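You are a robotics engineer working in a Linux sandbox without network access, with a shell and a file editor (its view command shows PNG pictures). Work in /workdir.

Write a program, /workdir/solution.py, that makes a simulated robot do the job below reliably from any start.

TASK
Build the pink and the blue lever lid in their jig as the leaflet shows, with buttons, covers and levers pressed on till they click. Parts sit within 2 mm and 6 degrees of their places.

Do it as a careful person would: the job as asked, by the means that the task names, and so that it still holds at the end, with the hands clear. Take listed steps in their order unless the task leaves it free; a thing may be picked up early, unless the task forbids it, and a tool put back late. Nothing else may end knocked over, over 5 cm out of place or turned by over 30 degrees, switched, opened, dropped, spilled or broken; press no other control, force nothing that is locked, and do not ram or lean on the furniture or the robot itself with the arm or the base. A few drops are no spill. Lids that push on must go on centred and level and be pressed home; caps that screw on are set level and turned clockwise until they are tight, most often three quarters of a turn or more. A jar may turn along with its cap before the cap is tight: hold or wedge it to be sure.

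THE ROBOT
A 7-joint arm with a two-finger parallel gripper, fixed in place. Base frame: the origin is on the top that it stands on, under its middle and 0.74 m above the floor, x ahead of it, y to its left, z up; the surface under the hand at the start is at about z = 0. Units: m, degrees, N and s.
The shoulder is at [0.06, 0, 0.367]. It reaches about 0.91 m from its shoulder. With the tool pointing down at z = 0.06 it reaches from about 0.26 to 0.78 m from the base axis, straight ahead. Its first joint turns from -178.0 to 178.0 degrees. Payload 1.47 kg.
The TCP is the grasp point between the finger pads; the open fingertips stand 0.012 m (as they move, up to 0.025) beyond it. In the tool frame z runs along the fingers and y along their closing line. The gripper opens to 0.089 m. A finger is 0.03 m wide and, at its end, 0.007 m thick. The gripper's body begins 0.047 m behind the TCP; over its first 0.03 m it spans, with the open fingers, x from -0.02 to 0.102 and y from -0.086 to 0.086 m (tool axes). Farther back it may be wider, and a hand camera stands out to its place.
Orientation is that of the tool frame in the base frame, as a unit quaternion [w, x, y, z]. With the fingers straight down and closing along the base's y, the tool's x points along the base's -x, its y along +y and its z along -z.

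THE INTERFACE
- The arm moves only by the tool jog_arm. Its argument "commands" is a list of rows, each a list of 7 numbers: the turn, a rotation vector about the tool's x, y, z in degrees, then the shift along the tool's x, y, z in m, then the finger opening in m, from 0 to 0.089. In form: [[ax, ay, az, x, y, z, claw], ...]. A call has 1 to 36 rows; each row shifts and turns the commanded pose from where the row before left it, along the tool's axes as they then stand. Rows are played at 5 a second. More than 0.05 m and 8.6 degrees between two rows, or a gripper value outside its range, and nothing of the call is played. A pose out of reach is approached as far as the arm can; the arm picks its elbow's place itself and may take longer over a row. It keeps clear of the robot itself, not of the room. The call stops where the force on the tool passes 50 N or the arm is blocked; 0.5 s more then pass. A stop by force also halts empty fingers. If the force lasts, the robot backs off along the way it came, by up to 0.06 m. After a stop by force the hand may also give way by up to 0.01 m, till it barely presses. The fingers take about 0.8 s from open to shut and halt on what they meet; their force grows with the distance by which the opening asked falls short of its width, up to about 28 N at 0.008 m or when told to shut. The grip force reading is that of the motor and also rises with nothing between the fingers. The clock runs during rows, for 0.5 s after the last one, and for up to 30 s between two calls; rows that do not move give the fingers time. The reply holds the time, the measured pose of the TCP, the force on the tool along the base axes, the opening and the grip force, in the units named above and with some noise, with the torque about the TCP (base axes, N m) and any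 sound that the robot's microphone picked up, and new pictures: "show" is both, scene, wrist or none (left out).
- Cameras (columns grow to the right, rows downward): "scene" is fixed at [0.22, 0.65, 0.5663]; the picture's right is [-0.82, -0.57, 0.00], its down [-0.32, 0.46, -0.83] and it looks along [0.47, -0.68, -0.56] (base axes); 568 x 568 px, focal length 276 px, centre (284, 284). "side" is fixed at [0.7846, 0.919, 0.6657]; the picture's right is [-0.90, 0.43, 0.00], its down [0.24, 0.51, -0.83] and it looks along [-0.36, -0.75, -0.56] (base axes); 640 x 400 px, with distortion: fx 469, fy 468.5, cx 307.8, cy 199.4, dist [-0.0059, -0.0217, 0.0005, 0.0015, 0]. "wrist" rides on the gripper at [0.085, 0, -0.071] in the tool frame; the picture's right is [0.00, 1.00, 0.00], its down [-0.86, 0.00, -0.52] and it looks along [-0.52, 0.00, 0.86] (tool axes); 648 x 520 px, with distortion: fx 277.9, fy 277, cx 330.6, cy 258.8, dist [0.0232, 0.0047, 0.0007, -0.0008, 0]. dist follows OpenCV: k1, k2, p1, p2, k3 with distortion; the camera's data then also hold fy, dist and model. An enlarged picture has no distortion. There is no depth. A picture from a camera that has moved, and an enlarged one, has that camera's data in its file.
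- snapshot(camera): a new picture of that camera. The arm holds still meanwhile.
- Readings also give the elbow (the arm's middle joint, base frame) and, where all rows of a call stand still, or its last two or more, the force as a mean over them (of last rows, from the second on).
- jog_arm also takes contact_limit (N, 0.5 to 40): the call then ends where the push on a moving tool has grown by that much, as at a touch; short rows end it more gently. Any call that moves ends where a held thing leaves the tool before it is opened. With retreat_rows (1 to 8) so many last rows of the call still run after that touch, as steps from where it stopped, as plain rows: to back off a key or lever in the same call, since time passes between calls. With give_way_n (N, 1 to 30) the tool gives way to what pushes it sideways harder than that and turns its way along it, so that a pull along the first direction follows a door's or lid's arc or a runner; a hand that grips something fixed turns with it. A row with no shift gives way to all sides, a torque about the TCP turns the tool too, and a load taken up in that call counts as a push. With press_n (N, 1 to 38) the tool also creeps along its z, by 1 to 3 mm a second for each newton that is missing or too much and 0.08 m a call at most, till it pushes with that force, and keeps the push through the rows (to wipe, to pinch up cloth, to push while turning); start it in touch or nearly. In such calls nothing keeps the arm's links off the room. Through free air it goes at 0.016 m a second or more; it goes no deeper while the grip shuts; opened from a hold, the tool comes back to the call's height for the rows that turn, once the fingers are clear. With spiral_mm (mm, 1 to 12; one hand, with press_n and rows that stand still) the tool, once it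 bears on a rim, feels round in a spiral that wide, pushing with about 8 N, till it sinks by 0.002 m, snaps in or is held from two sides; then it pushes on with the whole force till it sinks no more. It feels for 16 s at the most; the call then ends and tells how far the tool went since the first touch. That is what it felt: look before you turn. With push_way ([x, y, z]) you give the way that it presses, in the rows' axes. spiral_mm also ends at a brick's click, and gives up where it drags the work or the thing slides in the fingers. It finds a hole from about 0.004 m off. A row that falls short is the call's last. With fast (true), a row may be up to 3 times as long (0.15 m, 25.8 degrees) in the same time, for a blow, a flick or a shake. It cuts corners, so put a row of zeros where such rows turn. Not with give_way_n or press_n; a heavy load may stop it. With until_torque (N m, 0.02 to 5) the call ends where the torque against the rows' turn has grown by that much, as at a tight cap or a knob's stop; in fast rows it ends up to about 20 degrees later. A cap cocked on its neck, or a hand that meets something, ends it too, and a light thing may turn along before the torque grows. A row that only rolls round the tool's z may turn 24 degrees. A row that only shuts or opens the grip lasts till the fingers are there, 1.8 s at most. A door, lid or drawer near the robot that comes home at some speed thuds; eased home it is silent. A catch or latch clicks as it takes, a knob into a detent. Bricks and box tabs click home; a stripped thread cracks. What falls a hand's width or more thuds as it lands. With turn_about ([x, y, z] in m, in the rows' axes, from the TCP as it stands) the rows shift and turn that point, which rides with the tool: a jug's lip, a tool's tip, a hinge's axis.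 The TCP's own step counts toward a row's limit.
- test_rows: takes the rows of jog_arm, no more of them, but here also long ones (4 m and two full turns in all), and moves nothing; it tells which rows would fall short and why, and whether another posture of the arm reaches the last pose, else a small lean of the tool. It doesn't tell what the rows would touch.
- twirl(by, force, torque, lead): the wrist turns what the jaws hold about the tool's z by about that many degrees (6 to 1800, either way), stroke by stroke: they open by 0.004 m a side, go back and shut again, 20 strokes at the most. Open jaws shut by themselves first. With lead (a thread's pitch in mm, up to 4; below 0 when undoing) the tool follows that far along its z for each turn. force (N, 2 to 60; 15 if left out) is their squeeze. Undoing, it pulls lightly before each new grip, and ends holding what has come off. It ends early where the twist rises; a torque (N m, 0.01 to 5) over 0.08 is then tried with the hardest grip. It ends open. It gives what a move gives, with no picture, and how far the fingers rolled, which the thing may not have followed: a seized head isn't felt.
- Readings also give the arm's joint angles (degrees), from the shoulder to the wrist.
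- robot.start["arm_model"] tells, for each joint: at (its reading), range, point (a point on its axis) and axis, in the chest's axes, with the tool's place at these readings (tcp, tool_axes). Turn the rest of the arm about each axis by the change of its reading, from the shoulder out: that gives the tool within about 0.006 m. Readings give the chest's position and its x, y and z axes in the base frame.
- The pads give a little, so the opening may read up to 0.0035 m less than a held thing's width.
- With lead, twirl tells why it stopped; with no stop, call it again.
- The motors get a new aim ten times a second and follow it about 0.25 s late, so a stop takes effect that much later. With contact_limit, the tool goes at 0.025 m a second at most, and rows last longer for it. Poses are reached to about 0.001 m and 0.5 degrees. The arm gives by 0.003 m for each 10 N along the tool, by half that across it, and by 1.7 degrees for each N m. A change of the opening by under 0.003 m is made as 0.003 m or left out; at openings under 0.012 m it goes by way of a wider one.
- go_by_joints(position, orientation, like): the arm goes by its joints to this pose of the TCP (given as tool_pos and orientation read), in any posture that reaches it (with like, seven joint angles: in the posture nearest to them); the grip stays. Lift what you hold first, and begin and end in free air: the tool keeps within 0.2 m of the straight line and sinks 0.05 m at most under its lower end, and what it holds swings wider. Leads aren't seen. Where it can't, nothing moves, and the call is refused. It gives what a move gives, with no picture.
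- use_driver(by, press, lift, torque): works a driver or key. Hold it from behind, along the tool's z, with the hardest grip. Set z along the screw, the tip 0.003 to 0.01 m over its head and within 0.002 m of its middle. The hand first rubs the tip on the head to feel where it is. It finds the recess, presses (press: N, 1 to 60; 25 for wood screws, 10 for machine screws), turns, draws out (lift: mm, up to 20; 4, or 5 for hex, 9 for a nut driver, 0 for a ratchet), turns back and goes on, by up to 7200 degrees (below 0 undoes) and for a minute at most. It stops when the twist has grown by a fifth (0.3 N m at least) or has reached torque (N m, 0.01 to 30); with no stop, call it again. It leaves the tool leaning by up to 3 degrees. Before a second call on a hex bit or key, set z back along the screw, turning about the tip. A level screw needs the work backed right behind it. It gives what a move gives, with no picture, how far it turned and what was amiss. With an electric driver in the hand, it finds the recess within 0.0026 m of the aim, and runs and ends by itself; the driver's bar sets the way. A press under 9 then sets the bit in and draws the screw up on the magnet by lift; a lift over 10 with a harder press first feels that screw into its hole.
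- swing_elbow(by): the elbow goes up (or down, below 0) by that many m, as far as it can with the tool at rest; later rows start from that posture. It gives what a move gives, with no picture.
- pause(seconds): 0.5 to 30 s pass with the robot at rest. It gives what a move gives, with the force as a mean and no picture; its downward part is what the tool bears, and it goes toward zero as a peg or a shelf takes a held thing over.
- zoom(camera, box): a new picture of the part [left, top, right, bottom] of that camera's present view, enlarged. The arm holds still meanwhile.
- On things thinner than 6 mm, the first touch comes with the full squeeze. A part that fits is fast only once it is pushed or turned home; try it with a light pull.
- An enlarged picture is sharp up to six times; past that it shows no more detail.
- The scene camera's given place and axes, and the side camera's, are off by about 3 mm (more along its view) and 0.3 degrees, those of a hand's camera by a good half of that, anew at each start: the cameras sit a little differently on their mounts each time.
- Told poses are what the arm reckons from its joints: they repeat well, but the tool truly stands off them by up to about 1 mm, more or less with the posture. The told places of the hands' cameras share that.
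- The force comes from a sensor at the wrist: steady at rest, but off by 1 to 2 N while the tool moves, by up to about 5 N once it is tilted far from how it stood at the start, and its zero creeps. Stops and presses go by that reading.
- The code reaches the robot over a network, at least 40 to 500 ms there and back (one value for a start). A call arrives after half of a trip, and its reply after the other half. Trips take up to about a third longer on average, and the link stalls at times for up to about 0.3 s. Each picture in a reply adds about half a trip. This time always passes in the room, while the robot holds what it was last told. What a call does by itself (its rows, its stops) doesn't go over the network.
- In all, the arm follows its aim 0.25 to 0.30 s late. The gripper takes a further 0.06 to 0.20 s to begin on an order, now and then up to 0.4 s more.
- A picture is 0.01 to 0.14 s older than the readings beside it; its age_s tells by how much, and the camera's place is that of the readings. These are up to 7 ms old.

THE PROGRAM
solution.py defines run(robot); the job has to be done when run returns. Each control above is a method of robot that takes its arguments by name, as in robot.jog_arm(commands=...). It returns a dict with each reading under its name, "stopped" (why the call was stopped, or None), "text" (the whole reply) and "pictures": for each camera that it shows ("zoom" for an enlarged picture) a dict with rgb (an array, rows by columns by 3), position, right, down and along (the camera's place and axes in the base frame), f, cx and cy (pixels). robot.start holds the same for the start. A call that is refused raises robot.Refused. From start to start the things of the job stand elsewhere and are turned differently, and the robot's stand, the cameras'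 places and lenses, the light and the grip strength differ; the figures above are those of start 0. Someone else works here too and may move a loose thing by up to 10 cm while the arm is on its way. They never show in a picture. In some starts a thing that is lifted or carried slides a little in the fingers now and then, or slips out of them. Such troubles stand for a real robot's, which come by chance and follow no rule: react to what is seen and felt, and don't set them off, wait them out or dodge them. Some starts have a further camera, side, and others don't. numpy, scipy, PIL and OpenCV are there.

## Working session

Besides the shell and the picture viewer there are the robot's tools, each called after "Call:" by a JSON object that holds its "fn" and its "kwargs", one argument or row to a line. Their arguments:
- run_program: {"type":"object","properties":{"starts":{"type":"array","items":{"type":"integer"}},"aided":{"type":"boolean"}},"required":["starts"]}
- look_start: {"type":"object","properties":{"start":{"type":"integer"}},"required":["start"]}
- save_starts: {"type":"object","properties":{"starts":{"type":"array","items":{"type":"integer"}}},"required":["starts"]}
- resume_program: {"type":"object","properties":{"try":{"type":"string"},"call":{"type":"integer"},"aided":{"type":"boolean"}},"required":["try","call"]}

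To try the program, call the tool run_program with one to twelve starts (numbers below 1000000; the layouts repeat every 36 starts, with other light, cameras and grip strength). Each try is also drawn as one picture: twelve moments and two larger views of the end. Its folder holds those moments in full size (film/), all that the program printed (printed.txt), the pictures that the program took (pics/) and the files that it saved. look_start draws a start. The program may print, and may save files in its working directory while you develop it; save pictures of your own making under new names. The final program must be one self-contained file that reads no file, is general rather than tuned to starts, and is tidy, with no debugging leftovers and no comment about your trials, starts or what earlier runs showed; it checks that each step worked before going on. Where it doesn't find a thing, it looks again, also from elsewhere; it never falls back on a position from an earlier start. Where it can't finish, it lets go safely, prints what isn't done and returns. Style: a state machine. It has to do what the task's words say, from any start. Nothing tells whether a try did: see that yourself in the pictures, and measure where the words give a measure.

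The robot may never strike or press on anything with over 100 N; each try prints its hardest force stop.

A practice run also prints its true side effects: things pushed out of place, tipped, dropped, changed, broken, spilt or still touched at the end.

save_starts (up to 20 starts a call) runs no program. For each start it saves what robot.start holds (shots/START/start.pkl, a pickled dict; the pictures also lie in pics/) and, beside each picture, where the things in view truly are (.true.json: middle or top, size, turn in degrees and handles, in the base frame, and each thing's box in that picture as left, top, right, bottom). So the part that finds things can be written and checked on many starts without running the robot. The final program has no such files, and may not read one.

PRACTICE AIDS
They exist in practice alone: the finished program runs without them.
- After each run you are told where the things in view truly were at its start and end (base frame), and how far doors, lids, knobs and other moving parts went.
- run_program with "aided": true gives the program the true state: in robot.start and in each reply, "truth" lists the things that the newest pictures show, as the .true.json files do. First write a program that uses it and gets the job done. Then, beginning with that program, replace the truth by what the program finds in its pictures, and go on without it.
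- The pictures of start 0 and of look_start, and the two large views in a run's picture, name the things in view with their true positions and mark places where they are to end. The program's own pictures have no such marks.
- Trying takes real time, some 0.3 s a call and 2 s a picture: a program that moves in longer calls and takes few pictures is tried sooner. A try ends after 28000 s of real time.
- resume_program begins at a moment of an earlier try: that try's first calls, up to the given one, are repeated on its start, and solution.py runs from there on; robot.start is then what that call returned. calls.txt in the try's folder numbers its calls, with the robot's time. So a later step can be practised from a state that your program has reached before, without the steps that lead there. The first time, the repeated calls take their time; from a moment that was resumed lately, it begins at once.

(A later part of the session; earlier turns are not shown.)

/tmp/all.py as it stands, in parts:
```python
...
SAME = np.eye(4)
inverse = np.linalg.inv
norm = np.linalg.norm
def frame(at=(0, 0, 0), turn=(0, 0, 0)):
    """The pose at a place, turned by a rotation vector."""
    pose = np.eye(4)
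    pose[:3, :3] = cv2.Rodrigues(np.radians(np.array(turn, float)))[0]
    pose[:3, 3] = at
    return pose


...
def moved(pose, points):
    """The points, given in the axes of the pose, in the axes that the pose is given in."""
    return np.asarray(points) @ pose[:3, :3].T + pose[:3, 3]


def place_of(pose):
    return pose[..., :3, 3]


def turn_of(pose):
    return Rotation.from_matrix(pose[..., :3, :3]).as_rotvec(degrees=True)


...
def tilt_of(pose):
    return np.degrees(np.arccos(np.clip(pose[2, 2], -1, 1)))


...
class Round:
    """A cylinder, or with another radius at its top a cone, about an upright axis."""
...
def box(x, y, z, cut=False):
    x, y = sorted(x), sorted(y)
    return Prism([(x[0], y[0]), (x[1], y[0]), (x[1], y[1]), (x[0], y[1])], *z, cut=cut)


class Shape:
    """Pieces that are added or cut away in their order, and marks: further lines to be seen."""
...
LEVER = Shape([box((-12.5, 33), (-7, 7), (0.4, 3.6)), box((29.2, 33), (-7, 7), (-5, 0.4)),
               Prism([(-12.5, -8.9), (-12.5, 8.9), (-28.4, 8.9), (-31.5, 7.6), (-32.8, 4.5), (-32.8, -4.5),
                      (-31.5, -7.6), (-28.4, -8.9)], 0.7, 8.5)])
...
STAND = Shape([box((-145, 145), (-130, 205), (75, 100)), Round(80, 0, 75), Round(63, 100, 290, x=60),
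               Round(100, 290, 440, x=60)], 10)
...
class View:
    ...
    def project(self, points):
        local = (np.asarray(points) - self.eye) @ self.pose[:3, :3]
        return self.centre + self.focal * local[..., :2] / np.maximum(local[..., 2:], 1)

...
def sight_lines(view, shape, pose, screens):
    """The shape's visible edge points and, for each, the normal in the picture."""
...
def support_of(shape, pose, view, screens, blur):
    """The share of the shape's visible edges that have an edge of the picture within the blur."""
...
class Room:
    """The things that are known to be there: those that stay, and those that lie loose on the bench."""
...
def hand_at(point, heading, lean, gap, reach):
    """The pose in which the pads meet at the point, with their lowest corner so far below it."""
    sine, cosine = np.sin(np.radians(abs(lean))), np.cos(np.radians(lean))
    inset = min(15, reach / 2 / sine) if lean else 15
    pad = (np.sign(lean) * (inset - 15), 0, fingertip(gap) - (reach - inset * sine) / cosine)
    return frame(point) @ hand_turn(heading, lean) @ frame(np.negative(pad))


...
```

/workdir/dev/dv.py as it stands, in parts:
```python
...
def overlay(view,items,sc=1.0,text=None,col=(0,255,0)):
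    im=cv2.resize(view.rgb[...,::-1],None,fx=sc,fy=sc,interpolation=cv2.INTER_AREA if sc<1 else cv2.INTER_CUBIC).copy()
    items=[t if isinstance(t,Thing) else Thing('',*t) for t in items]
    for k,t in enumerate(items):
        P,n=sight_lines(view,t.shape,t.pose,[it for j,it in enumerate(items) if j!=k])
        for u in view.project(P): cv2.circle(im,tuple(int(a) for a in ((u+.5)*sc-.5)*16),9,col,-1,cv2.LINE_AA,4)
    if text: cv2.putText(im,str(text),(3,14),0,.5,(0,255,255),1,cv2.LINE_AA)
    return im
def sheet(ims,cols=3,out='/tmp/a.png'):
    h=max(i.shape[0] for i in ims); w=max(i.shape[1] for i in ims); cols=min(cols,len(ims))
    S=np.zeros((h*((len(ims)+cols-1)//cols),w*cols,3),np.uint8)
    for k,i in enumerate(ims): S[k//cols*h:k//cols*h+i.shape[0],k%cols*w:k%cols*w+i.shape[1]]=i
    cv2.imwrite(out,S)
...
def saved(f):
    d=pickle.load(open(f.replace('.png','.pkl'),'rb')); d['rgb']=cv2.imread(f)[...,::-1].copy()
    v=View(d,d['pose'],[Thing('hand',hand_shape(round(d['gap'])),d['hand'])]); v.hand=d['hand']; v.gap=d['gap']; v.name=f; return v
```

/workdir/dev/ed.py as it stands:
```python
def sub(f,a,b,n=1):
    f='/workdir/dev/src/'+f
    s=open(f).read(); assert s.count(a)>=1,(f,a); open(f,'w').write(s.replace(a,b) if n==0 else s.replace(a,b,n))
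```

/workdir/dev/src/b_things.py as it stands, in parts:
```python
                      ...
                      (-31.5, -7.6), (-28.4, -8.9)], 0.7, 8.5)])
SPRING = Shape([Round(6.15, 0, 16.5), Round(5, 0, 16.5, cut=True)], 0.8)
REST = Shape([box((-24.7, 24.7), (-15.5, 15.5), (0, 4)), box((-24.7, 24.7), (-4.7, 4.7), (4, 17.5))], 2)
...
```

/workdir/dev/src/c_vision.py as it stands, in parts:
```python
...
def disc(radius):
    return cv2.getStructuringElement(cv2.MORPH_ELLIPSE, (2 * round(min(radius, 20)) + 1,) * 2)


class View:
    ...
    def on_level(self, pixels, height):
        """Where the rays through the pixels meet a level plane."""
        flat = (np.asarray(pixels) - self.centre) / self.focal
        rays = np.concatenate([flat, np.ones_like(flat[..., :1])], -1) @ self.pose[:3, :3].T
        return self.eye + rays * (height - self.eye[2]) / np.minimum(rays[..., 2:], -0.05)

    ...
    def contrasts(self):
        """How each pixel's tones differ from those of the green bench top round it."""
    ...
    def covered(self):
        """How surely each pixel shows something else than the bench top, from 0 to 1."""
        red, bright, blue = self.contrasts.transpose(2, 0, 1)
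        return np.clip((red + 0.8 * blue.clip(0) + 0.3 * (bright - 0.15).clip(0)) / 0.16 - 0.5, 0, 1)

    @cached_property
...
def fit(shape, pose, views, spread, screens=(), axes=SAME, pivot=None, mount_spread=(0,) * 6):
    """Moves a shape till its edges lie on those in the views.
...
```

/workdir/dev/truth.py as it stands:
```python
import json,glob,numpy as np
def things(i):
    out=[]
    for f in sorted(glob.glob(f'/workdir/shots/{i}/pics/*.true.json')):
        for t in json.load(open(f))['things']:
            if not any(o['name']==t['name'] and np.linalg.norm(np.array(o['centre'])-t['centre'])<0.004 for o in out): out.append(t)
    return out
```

View /tmp/a.png

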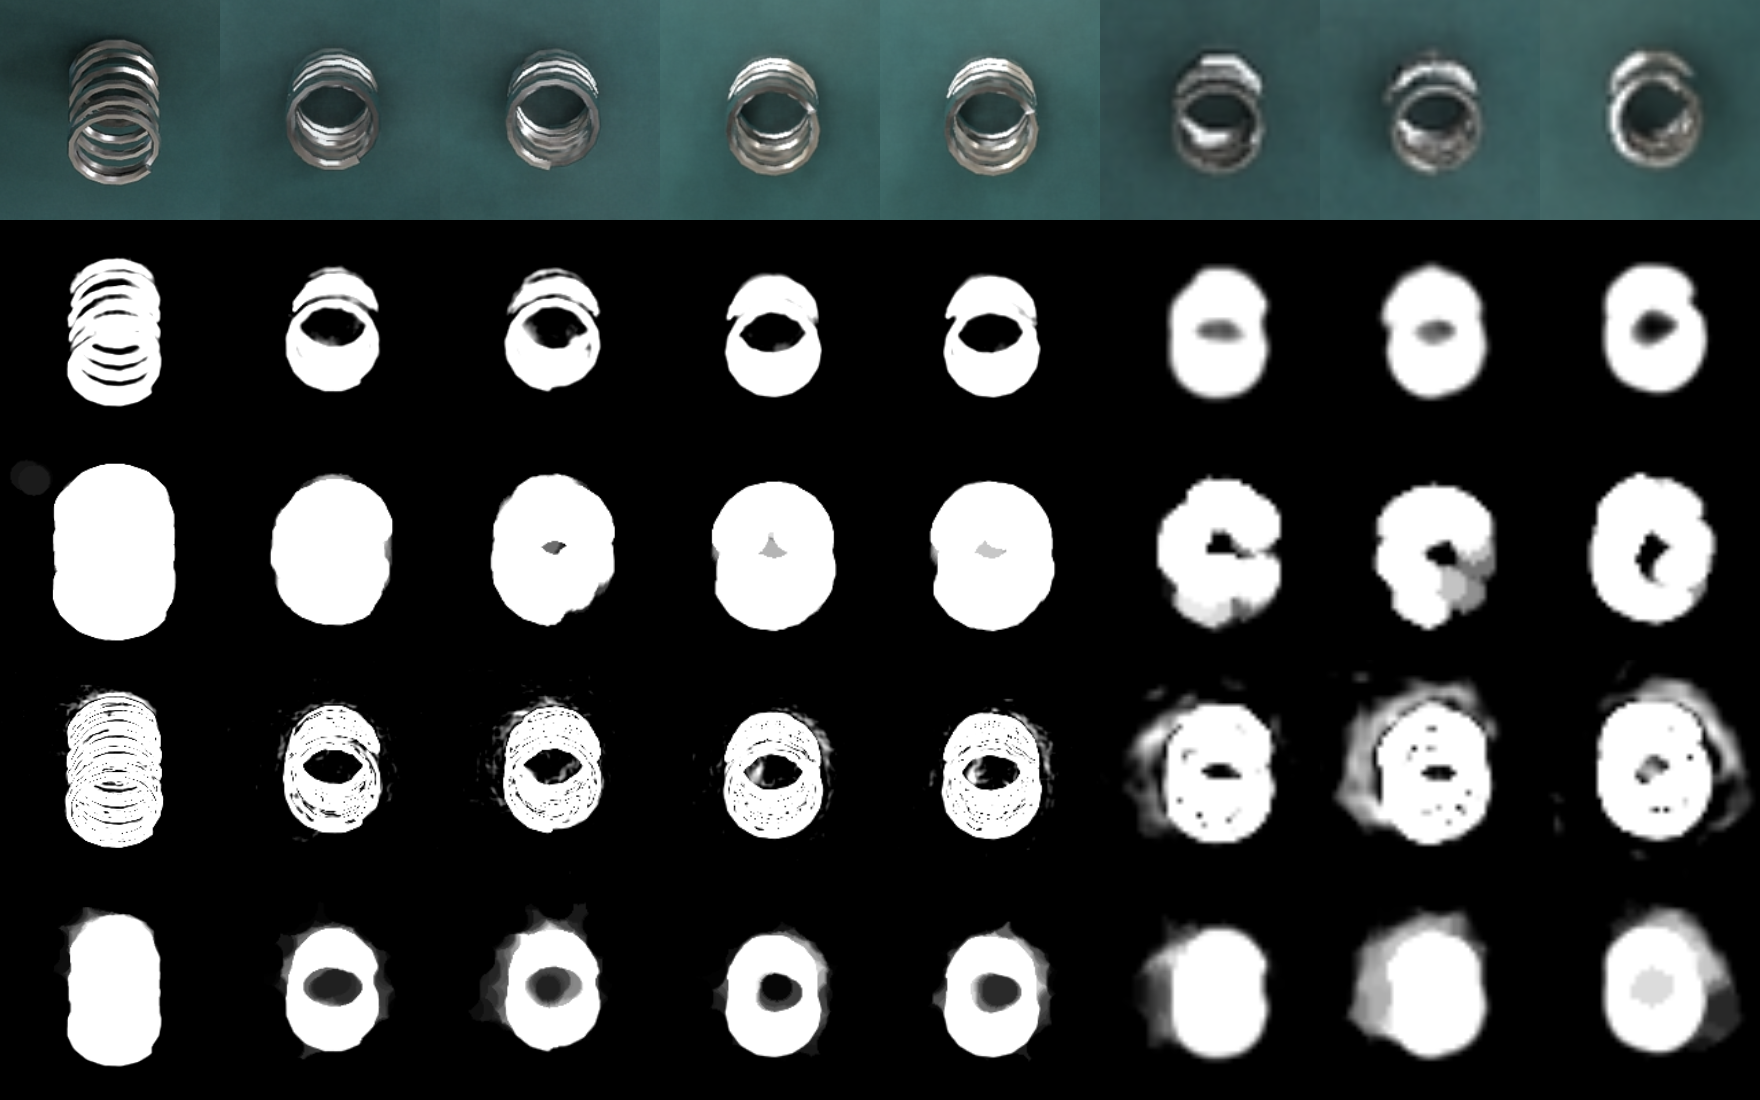

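```bash
cd /workdir/dev; python3 - <<'E'
from ed import sub
sub('c_vision.py','''        """How surely each pixel shows something else than the bench top, from 0 to 1."""
        red, bright, blue = self.contrasts.transpose(2, 0, 1)
        return np.clip((red + 0.8 * blue.clip(0) + 0.3 * (bright - 0.15).clip(0)) / 0.16 - 0.5, 0, 1)
''','''        """How surely each pixel shows something else than the bench top, from 0 to 1; slits and bores count as covered."""
        red, bright, blue = self.contrasts.transpose(2, 0, 1)
        covered = np.clip((red + 0.8 * blue.clip(0) + 0.3 * (bright - 0.15).clip(0)) / 0.16 - 0.5, 0, 1)
        covered = cv2.morphologyEx(covered, cv2.MORPH_CLOSE, disc(1.2 * self.bench_scale))
        _, labels, stats, _ = cv2.connectedComponentsWithStats(np.uint8(covered < 0.7))
        return np.maximum(covered, ((stats[:, 4] < 90 * self.bench_scale ** 2)[labels]) & (labels > 0))
''')
E
cat > t14.py <<'E'
from dv import *
from truth import things
V=[]
for f in ('017_start2/v042','017_start2/v044','017_start2/v048','017_start2/v050','017_start2/v052','017_start0/v033','017_start0/v034','017_start0/v035','017_start0/v036'):
    v=saved(f'/workdir/runs/{f}.png'); i=int(f[9])
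    S=[t for t in things(i) if 'spring' in t['name']]
    c=v.on_level(v.size/2,8)
    t=min(S,key=lambda t:norm(np.array(t['centre'])*1000-c))
    V.append((v,frame(np.array(t['centre'])*1000*(1,1,0))))
for r,z0,z1,ri in product((5.6,5.75,5.9),(0,0.5),(15.5,16,16.5),(4.7,)):
    sh=Shape([Round(r,z0,z1),Round(ri,z0,z1,cut=True)],0.8)
    F=[fit(sh,P,[v],(.7,.7,0,0,0,0)) for v,P in V]
    print(r,z0,z1,ri,'%.3f'%np.mean([f.support for f in F]),np.array([norm(place_of(f.pose-P)) for f,(v,P) in zip(F,V)]).round(1))
E
python3 t14.py
```

```text
5.6 0 15.5 4.7 0.527 [0.7 0.4 0.6 0.7 0.2 0.8 0.6 0.2 0.5]
5.6 0 16 4.7 0.516 [0.3 0.7 0.6 0.8 0.9 0.5 0.7 0.4 0.4]
5.6 0 16.5 4.7 0.507 [0.5 1.3 0.6 0.9 1.1 0.2 0.9 0.2 0.2]
5.6 0.5 15.5 4.7 0.544 [0.7 1.2 0.5 0.7 0.7 0.3 0.6 0.1 0.5]
5.6 0.5 16 4.7 0.533 [0.7 0.9 0.5 0.8 0.7 0.4 0.6 0.3 0.4]
5.6 0.5 16.5 4.7 0.519 [0.7 1.1 0.5 0.9 1.1 0.2 0.5 0.1 0.3]
5.75 0 15.5 4.7 0.569 [0.5 0.6 0.6 0.5 0.5 0.9 0.7 0.8 0.6]
5.75 0 16 4.7 0.551 [0.5 1.  0.6 0.6 0.7 0.5 0.5 0.4 0.5]
5.75 0 16.5 4.7 0.546 [0.7 1.3 0.7 0.7 1.  0.3 0.4 0.3 0.3]
5.75 0.5 15.5 4.7 0.570 [0.5 0.6 0.5 0.5 0.5 0.7 0.7 0.5 0.6]
5.75 0.5 16 4.7 0.577 [0.5 0.9 0.6 0.6 0.6 0.5 0.6 0.4 0.5]
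5.75 0.5 16.5 4.7 0.558 [0.8 1.4 0.7 0.7 1.  0.3 0.4 0.2 0.3]
5.9 0 15.5 4.7 0.578 [0.7 0.5 0.4 0.4 0.5 1.  0.7 0.9 0.7]
5.9 0 16 4.7 0.536 [0.4 0.9 0.5 0.5 0.7 0.4 0.5 0.4 0.4]
5.9 0 16.5 4.7 0.512 [0.6 0.5 0.5 0.6 1.1 0.3 0.4 0.2 0.2]
5.9 0.5 15.5 4.7 0.581 [0.5 0.7 0.4 0.4 0.5 0.7 0.7 0.6 0.7]
5.9 0.5 16 4.7 0.574 [0.5 0.8 0.6 0.5 0.5 0.6 0.5 0.5 0.5]
5.9 0.5 16.5 4.7 0.526 [0.6 0.7 0.7 0.6 1.1 0.3 0.4 0.3 0.3]
```

```bash
cd /workdir/dev; python3 - <<'E'
from ed import sub
sub('b_things.py','SPRING = Shape([Round(6.15, 0, 16.5), Round(5, 0, 16.5, cut=True)], 0.8)','SPRING = Shape([Round(5.8, 0, 15.7), Round(4.7, 0, 15.7, cut=True)], 0.8)')
E
cat > t15.py <<'E'
from dv import *
ims=[]
for f in ('017_start2/v045','017_start2/v046','017_start2/v053','017_start0/v039','017_start0/v040'):
    v=saved(f'/workdir/runs/{f}.png')
    best=None
    for lean in (14,-14):
        held=inverse(hand_at(10*Z,0,lean,12.5,4))
        P=v.hand@held
        if best is None or tilt_of(P)<tilt_of(best[0]): best=(P,lean,held)
    P,lean,held=best; pivot=10*Z
    out=[]
    for sp in ((1,.4,1,.5,2,0),(3,.4,4,.5,8,0),(3,.4,3,.5,3,0)):
        F=fit(SPRING,P,[v],sp,axes=v.hand,pivot=pivot); out.append(F)
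    print(f,lean,*(f'{(moved(inverse(v.hand) @ F.pose, pivot) - moved(held, pivot)).round(1)} {turn_of(inverse(v.hand) @ F.pose @ inverse(held))[1]:.1f} {F.support:.2f};' for F in out))
    for Q in (P,out[1].pose):
        im=overlay(v,[(SPRING,Q)],3); u=(v.project(moved(P,SPRING.middle))*3).astype(int)
        im=cv2.copyMakeBorder(im,0,300,0,0,0)
        ims.append(cv2.resize(im[u[1]-280:u[1]+280,u[0]-200:u[0]+200],None,fx=.9,fy=.9))
sheet(ims[::2]+ims[1::2],5)
E
python3 t15.py
```

```text
017_start2/v045 -14 [-1.4  0.  -0.7] -1.2 0.54; [-1.  0. -1.] -5.9 0.56; [-1.7  0.  -0.5] -1.4 0.55;
017_start2/v046 -14 [-0.5  0.  -0.3] 0.6 0.50; [-1.5  0.  -0.6] -5.8 0.55; [-1.9  0.  -0.3] -1.9 0.55;
017_start2/v053 -14 [-0.5 -0.  -0. ] -1.5 0.49; [ 0.1 -0.  -0.6] -6.0 0.53; [-0.9 -0.1  0.4] -1.6 0.50;
017_start0/v039 -14 [ 0.3  0.1 -0.1] 1.4 0.44; [ 0.8  0.1 -0.6] 3.3 0.45; [ 0.8  0.1 -0.6] 2.2 0.46;
017_start0/v040 -14 [-0.8  0.2 -0.4] -0.2 0.56; [-0.8  0.1 -0.3] -6.0 0.59; [-1.2  0.2 -0. ] -0.7 0.57;
```

View /tmp/a.png

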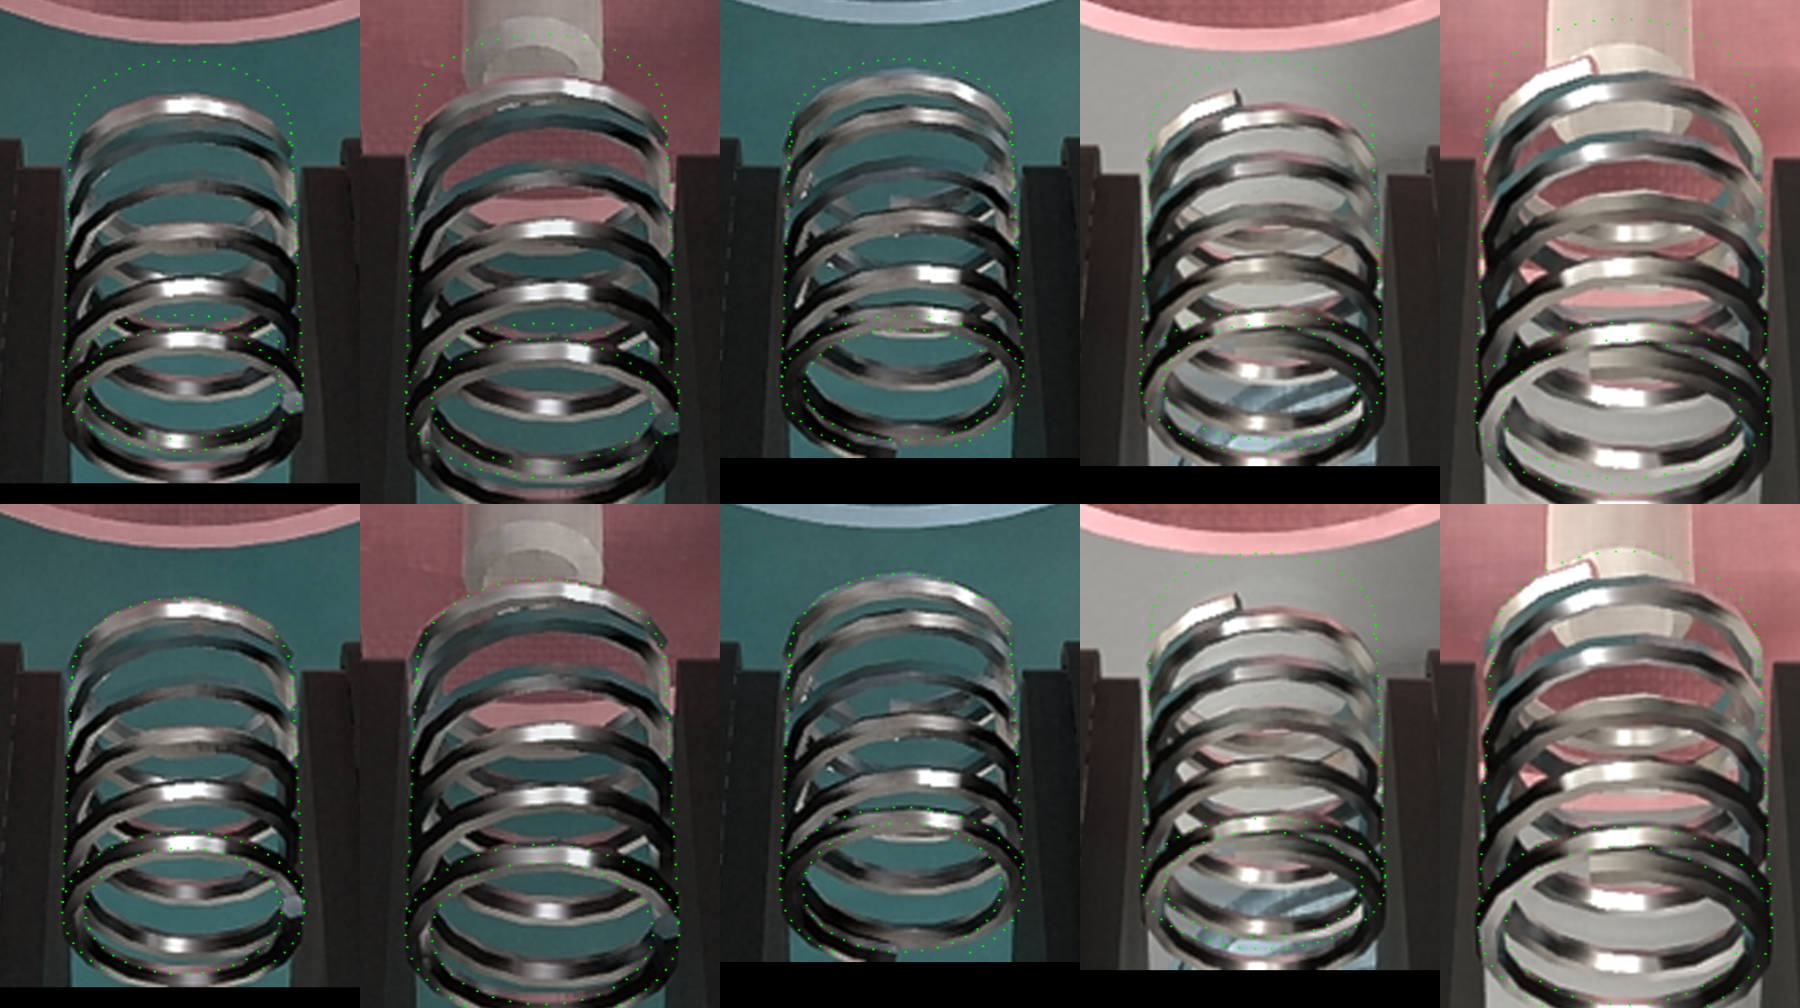

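```bash
cd /workdir/runs/017_start2; grep -v '^   t' log.txt | awk '/STATE choose lever blue/{f=1} f' | cut -c1-330 | head -40; grep -v '^   t' log.txt | grep -n -o 'lever pale \[[^;]*;' | head -40
```

```text
STATE choose lever blue 702 s
TROUBLE the hand cannot get at it
STATE recover lever blue 702 s
STATE choose lever blue 703 s
TROUBLE the hand cannot get at it
STATE recover lever blue 703 s
STATE choose lever blue 703 s
   view 73
  seen lever pale [  -3.2 -101.4    6.1   -6.4    0.6 -177.7] (452, 0.83, 0.46, 0.16) w0.1; doubts
TROUBLE the hand cannot get at it
STATE recover lever blue 712 s
STATE choose lever blue 713 s
   view 74
  seen lever pale [  -4.1 -101.4    6.1   -6.     0.7 -178.1] (460, 0.85, 0.47, 0.15) w0.1; doubts
TROUBLE the hand cannot get at it
STATE recover lever blue 716 s
STATE choose lever blue 717 s
   view 75
  seen lever pale [   4.3 -101.3    5.8    0.7   -4.3   -2.3] (452, 0.83, 0.46, 0.16) w0.1; doubts [ -39. -106.]
TROUBLE the hand cannot get at it
STATE recover lever blue 720 s
STATE choose lever blue 721 s
   view 76
  seen lever pale [   2.9 -101.1    5.8    0.5   -4.4   -2.8] (445, 0.82, 0.45, 0.15) w0.1; doubts [ -40. -106.]
TROUBLE the hand cannot get at it
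STATE recover lever blue 724 s
STATE choose lever blue 726 s
   view 77
  seen lever pale [  -8.5 -102.6    2.3    4.5   -0.5  174.3] (456, 0.66, 0.64, 0.16) w0.4; doubts [  34. -106.]
TROUBLE the hand cannot get at it
STATE give_up lever blue 729 s
16:lever pale [475.  131.2  -2.6   4.6  -4.9  69.5] (969, 0.81, 1.0, 0.61) w3.5;
26:lever pale [ 258.5 -316.     8.7    1.4    1.7  -45. ] (1185, 0.99, 1.0, 0.79) w1.6;
28:lever pale [  -5.7 -101.8   -1.8   -0.9   -8.    -5. ] (203, 0.39, 0.43, 0.21) w0.1;
55:lever pale [474.3 131.3  -3.    3.   -5.5  69. ] (1112, 0.9, 1.0, 0.61) w1.7 (old);
104:lever pale [474.5 131.2  -2.4   2.6  -5.4  69. ] (1114, 0.9, 1.0, 0.61) w1.7 (old);
190:lever pale [ 260.7 -326.7    4.4   -2.1   -3.1  -42.9] (1120, 0.99, 1.0, 0.67) w1.4;
311:lever pale [ 260.5 -326.7    5.4   -3.1   -4.2  -41.9] (601, 0.98, 0.6, 0.57) w0.8 (old);
331:lever pale [473.6 132.9  -2.8   4.6  -7.5  68.5] (781, 0.9, 1.0, 0.64) w4.0;
336:lever pale [472.5 129.3   1.5   2.8  -3.8  69.1] (973, 0.93, 1.0, 0.72) w3.7;
362:lever pale [  -3.2 -101.4    6.1   -6.4    0.6 -177.7] (452, 0.83, 0.46, 0.16) w0.1;
367:lever pale [  -4.1 -101.4    6.1   -6.     0.7 -178.1] (460, 0.85, 0.47, 0.15) w0.1;
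372:lever pale [   4.3 -101.3    5.8    0.7   -4.3   -2.3] (452, 0.83, 0.46, 0.16) w0.1;
377:lever pale [   2.9 -101.1    5.8    0.5   -4.4   -2.8] (445, 0.82, 0.45, 0.15) w0.1;
382:lever pale [  -8.5 -102.6    2.3    4.5   -0.5  174.3] (456, 0.66, 0.64, 0.16) w0.4;
```

```bash
cd /workdir/dev; python3 - <<'E'
from dv import *
from truth import things
for t in things(2):
    if 'lever' in t['name'] or 'rest' in t['name']: print(t)
ims=[]
room=Room()
for n in (73,77):
    v=saved(f'/workdir/runs/017_start2/v{n:03d}.png'); ims.append(overlay(v,[room.stand]))
v=saved(f'/workdir/runs/017_start2/v043.png'); ims.append(overlay(v,[(LEVER,frame((260.7,-326.7,4.4),(-2.1,-3.1,-42.9)))]))
for n in (42,43,44,45,46,47):
    v=saved(f'/workdir/runs/017_start0/v{n:03d}.png'); ims.append(overlay(v,[room.stand]))
sheet([cv2.resize(i,None,fx=.85,fy=.85) for i in ims],3)
E
grep -n -B1 'lever pale \[ 258.5' ../runs/017_start2/log.txt | cut -c1-200; grep -v '^   t' ../runs/017_start2/log.txt | grep -B1 'lever pale \[ 258.5' | cut -c1-400
```

```text
{'name': 'lid lever', 'centre': [0.472, 0.129, 0.005], 'size': [0.066, 0.018, 0.014], 'yaw': 69.0, 'tilt': 5, 'foot_top_z': [-0.005, 0.015], 'box': [227, 318, 238, 337]}
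{'name': 'lid lever', 'centre': [0.261, -0.318, 0.018], 'size': [0.066, 0.018, 0.014], 'yaw': -45.0, 'tilt': 0, 'foot_top_z': [0.011, 0.025], 'box': [271, 227, 286, 234]}
48-   view 12
49:  seen cover blue [ 307.6 -268.3   -0.     0.     0.   143.6] (2555, 0.6, 1.0, 0.49) w1.8 (old); lever pale [ 258.5 -316.     8.7    1.4    1.7  -45. ] (1185, 0.99, 1.0, 0.79) w1.6; rest black [ 25
   view 12
  seen cover blue [ 307.6 -268.3   -0.     0.     0.   143.6] (2555, 0.6, 1.0, 0.49) w1.8 (old); lever pale [ 258.5 -316.     8.7    1.4    1.7  -45. ] (1185, 0.99, 1.0, 0.79) w1.6; rest black [ 259.5 -316.2    0.     0.     0.   135.1] (513, 0.61, 0.39, 0.29) w0.1 (old); button red [ 294.4 -383.5    0.     0.     0.     0. ] (192, 0.95, 1.0, 0.68) w1.7 (old); doubts
```

View /tmp/a.png

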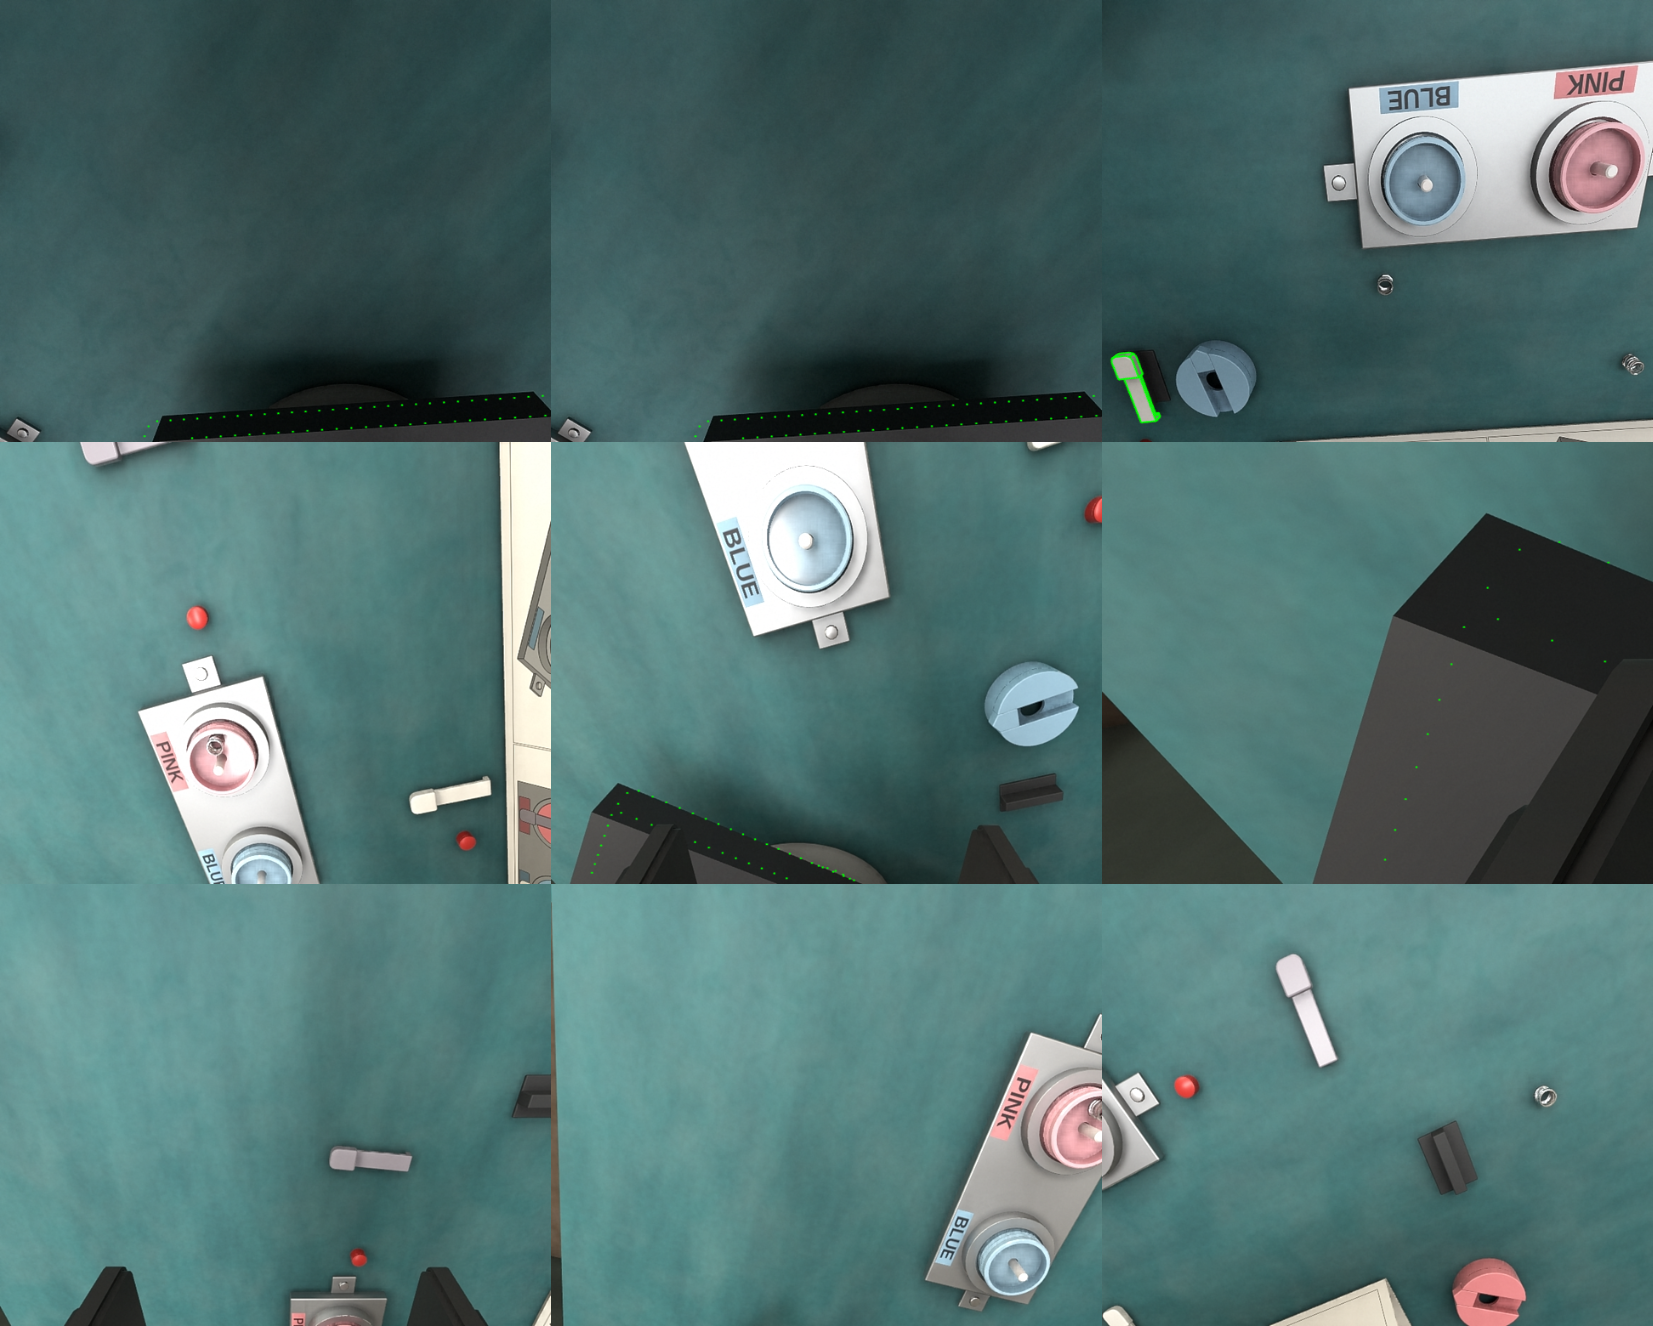

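```bash
cd /workdir/dev; cat > t16.py <<'E'
from dv import *
room=Room()
for run in ('017_start0','017_start2'):
    L=[]
    for f in sorted(glob.glob(f'/workdir/runs/{run}/v*.png')):
        v=saved(f); P,n=sight_lines(v,STAND,SAME,[])
        if len(P)>12: L.append((len(P),f[-8:-4],v))
    print(run,[(a,b) for a,b,c in L])
    L.sort(key=lambda a:-a[0])
    if run=='017_start0': ims=[overlay(v,[room.stand],text=b) for a,b,v in L[:24:2]]
sheet([cv2.resize(np.uint8(255*(i/255.)**.6),None,fx=.7,fy=.7) for i in ims],4)
E
python3 t16.py
```

```text
017_start0 [(15, 'v010'), (25, 'v012'), (20, 'v037'), (44, 'v043'), (15, 'v044'), (14, 'v049'), (71, 'v053'), (27, 'v054'), (28, 'v056'), (23, 'v057'), (60, 'v061'), (26, 'v062'), (40, 'v064'), (17, 'v069'), (24, 'v070'), (31, 'v071'), (32, 'v076'), (27, 'v077'), (25, 'v078'), (33, 'v079'), (25, 'v088'), (22, 'v092'), (28, 'v094'), (71, 'v097'), (28, 'v098'), (31, 'v102'), (60, 'v105'), (27, 'v106'), (32, 'v115'), (28, 'v116'), (25, 'v118'), (33, 'v119'), (25, 'v131'), (33, 'v132'), (16, 'v133'), (17, 'v139'), (24, 'v140'), (28, 'v141'), (60, 'v143'), (27, 'v144'), (31, 'v146'), (20, 'v151'), (20, 'v152'), (71, 'v155'), (27, 'v156'), (32, 'v159'), (41, 'v160'), (51, 'v167'), (21, 'v168'), (19, 'v172'), (25, 'v174'), (33, 'v175'), (16, 'v176'), (28, 'v183'), (31, 'v184'), (61, 'v185'), (27, 'v186'), (43, 'v193'), (71, 'v196'), (27, 'v197'), (32, 'v199'), (40, 'v200'), (44, 'v207'), (40, 'v208'), (16, 'v214'), (19, 'v215'), (29, 'v216'), (71, 'v218'), (28, 'v219'), (28, 'v223'), (40, 'v224'), (60, 'v226'), (27, 'v227'), (24, 'v235'), (32, 'v238'), (17, 'v239'), (24, 'v240'), (25, 'v242'), (34, 'v243'), (54, 'v250'), (23, 'v251')]
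017_start2 [(24, 'v013'), (56, 'v073'), (56, 'v074'), (56, 'v075'), (56, 'v076'), (56, 'v077')]
```

View /tmp/a.png

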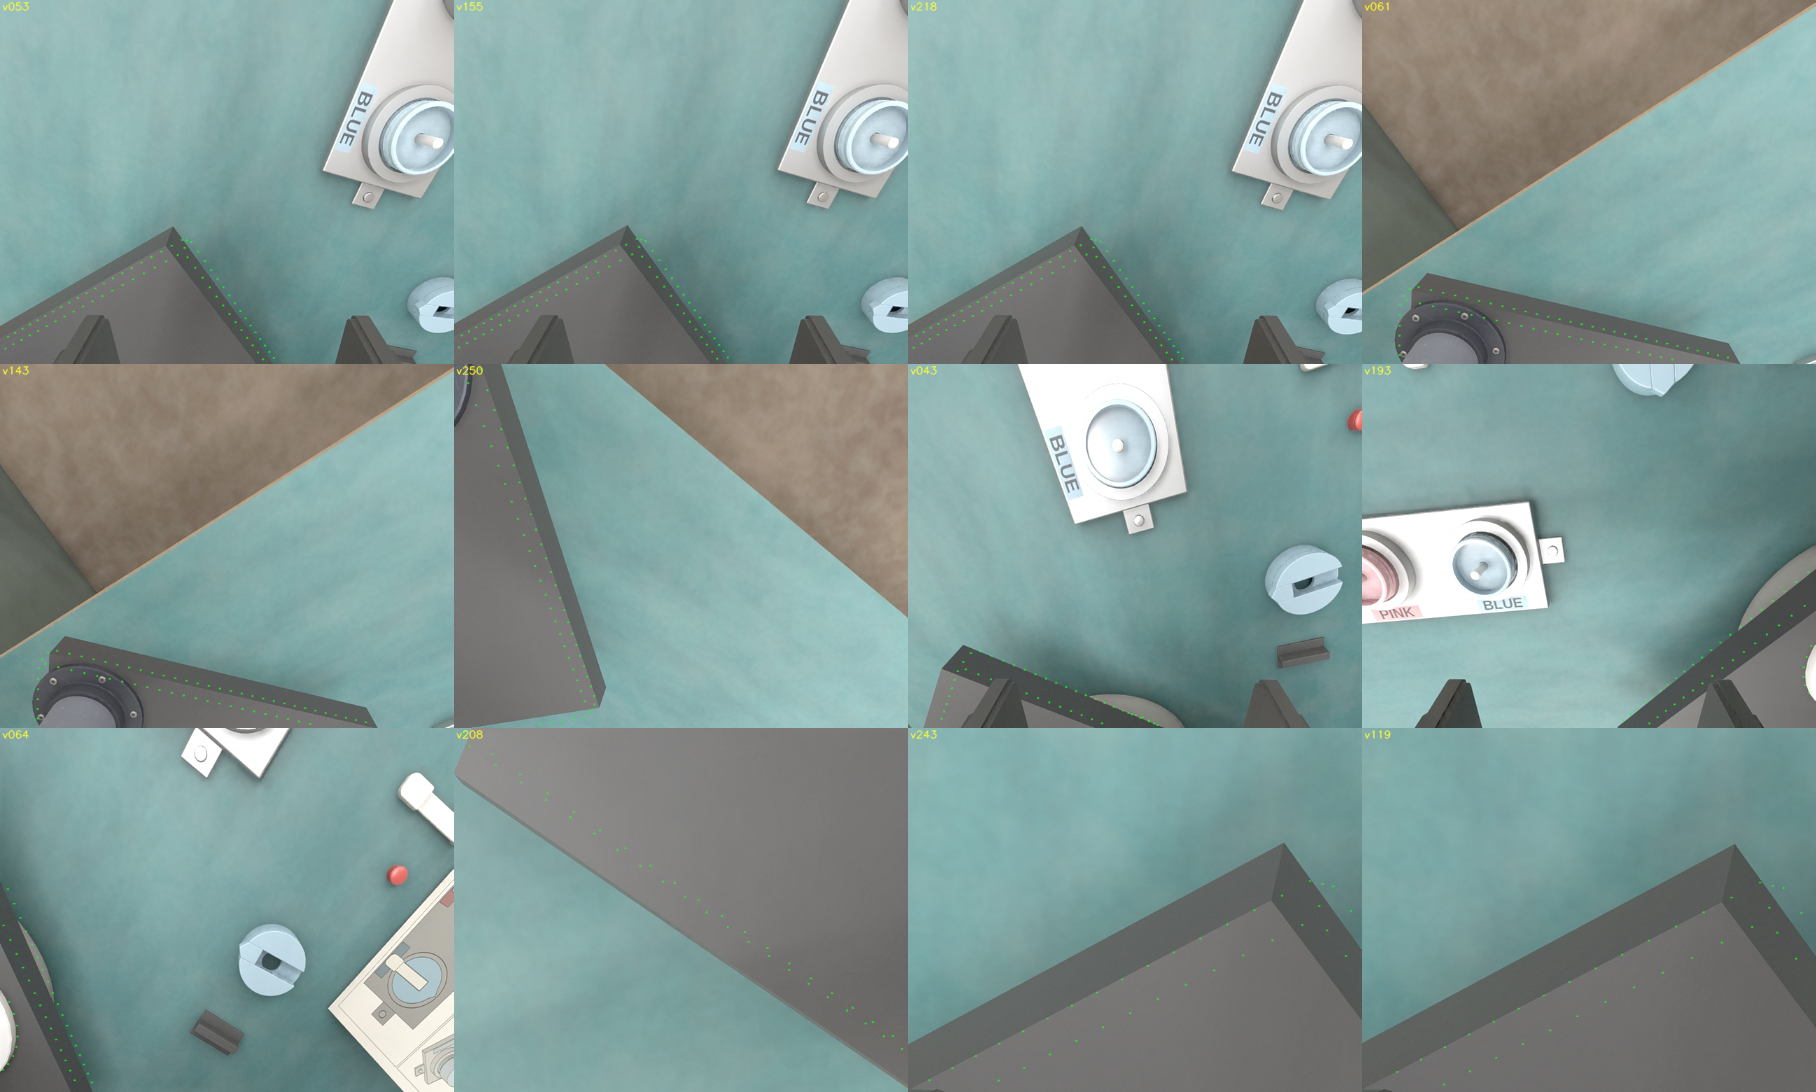

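```bash
cd /workdir/dev; cat > t17.py <<'E'
from dv import *
V=[saved(f'/workdir/runs/017_start0/v{n:03d}.png') for n in (43,44,53,61,64,193,208,243,250,200,160,167,12,37)]+[saved(f'/workdir/runs/017_start2/v{n:03d}.png') for n in (13,73)]
for v in V: v.rgb=np.uint8(255*(v.rgb/255.)**.6)
def mk(p): return Shape([box((p[0],p[1]),(p[2],p[3]),(p[4],p[5])),Round(p[6],0,p[7])],8)
def score(p,b):
    sh=mk(p); s=0
    for v in V:
        P,n=sight_lines(v,sh,SAME,[])
        if len(P)>4: s+=support_of(sh,SAME,v,[],b)*len(P)**.5
    return s
p=np.array([-145,143,-130,215,70,100,108,12.])
for b,st in ((2.5,4),(1.5,2),(.8,1),(.5,.5)):
    best=score(p,b)
    for it in range(2):
        for k in range(8):
            for d in (st,-st):
                while True:
                    q=p.copy(); q[k]+=d; s=score(q,b)
                    if s>best+1e-3: p,best=q,s
                    else: break
    print(b,p,best)
sheet([cv2.resize(overlay(v,[(mk(p),SAME)]),None,fx=.6,fy=.6) for v in V],4)
E
timeout 500 python3 t17.py
```

```text
2.5 [-137.  139. -130.  215.   70.  100.  112.    4.] 85.81678499363493
1.5 [-135.  139. -130.  217.   70.  102.  110.    2.] 86.78434775527236
0.8 [-136.  139. -131.  216.   69.  103.  110.    1.] 79.62503333634332
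0.5 [-136.   138.5 -130.5  216.5   69.   102.5  109.5    0.5] 73.3190684729095
```

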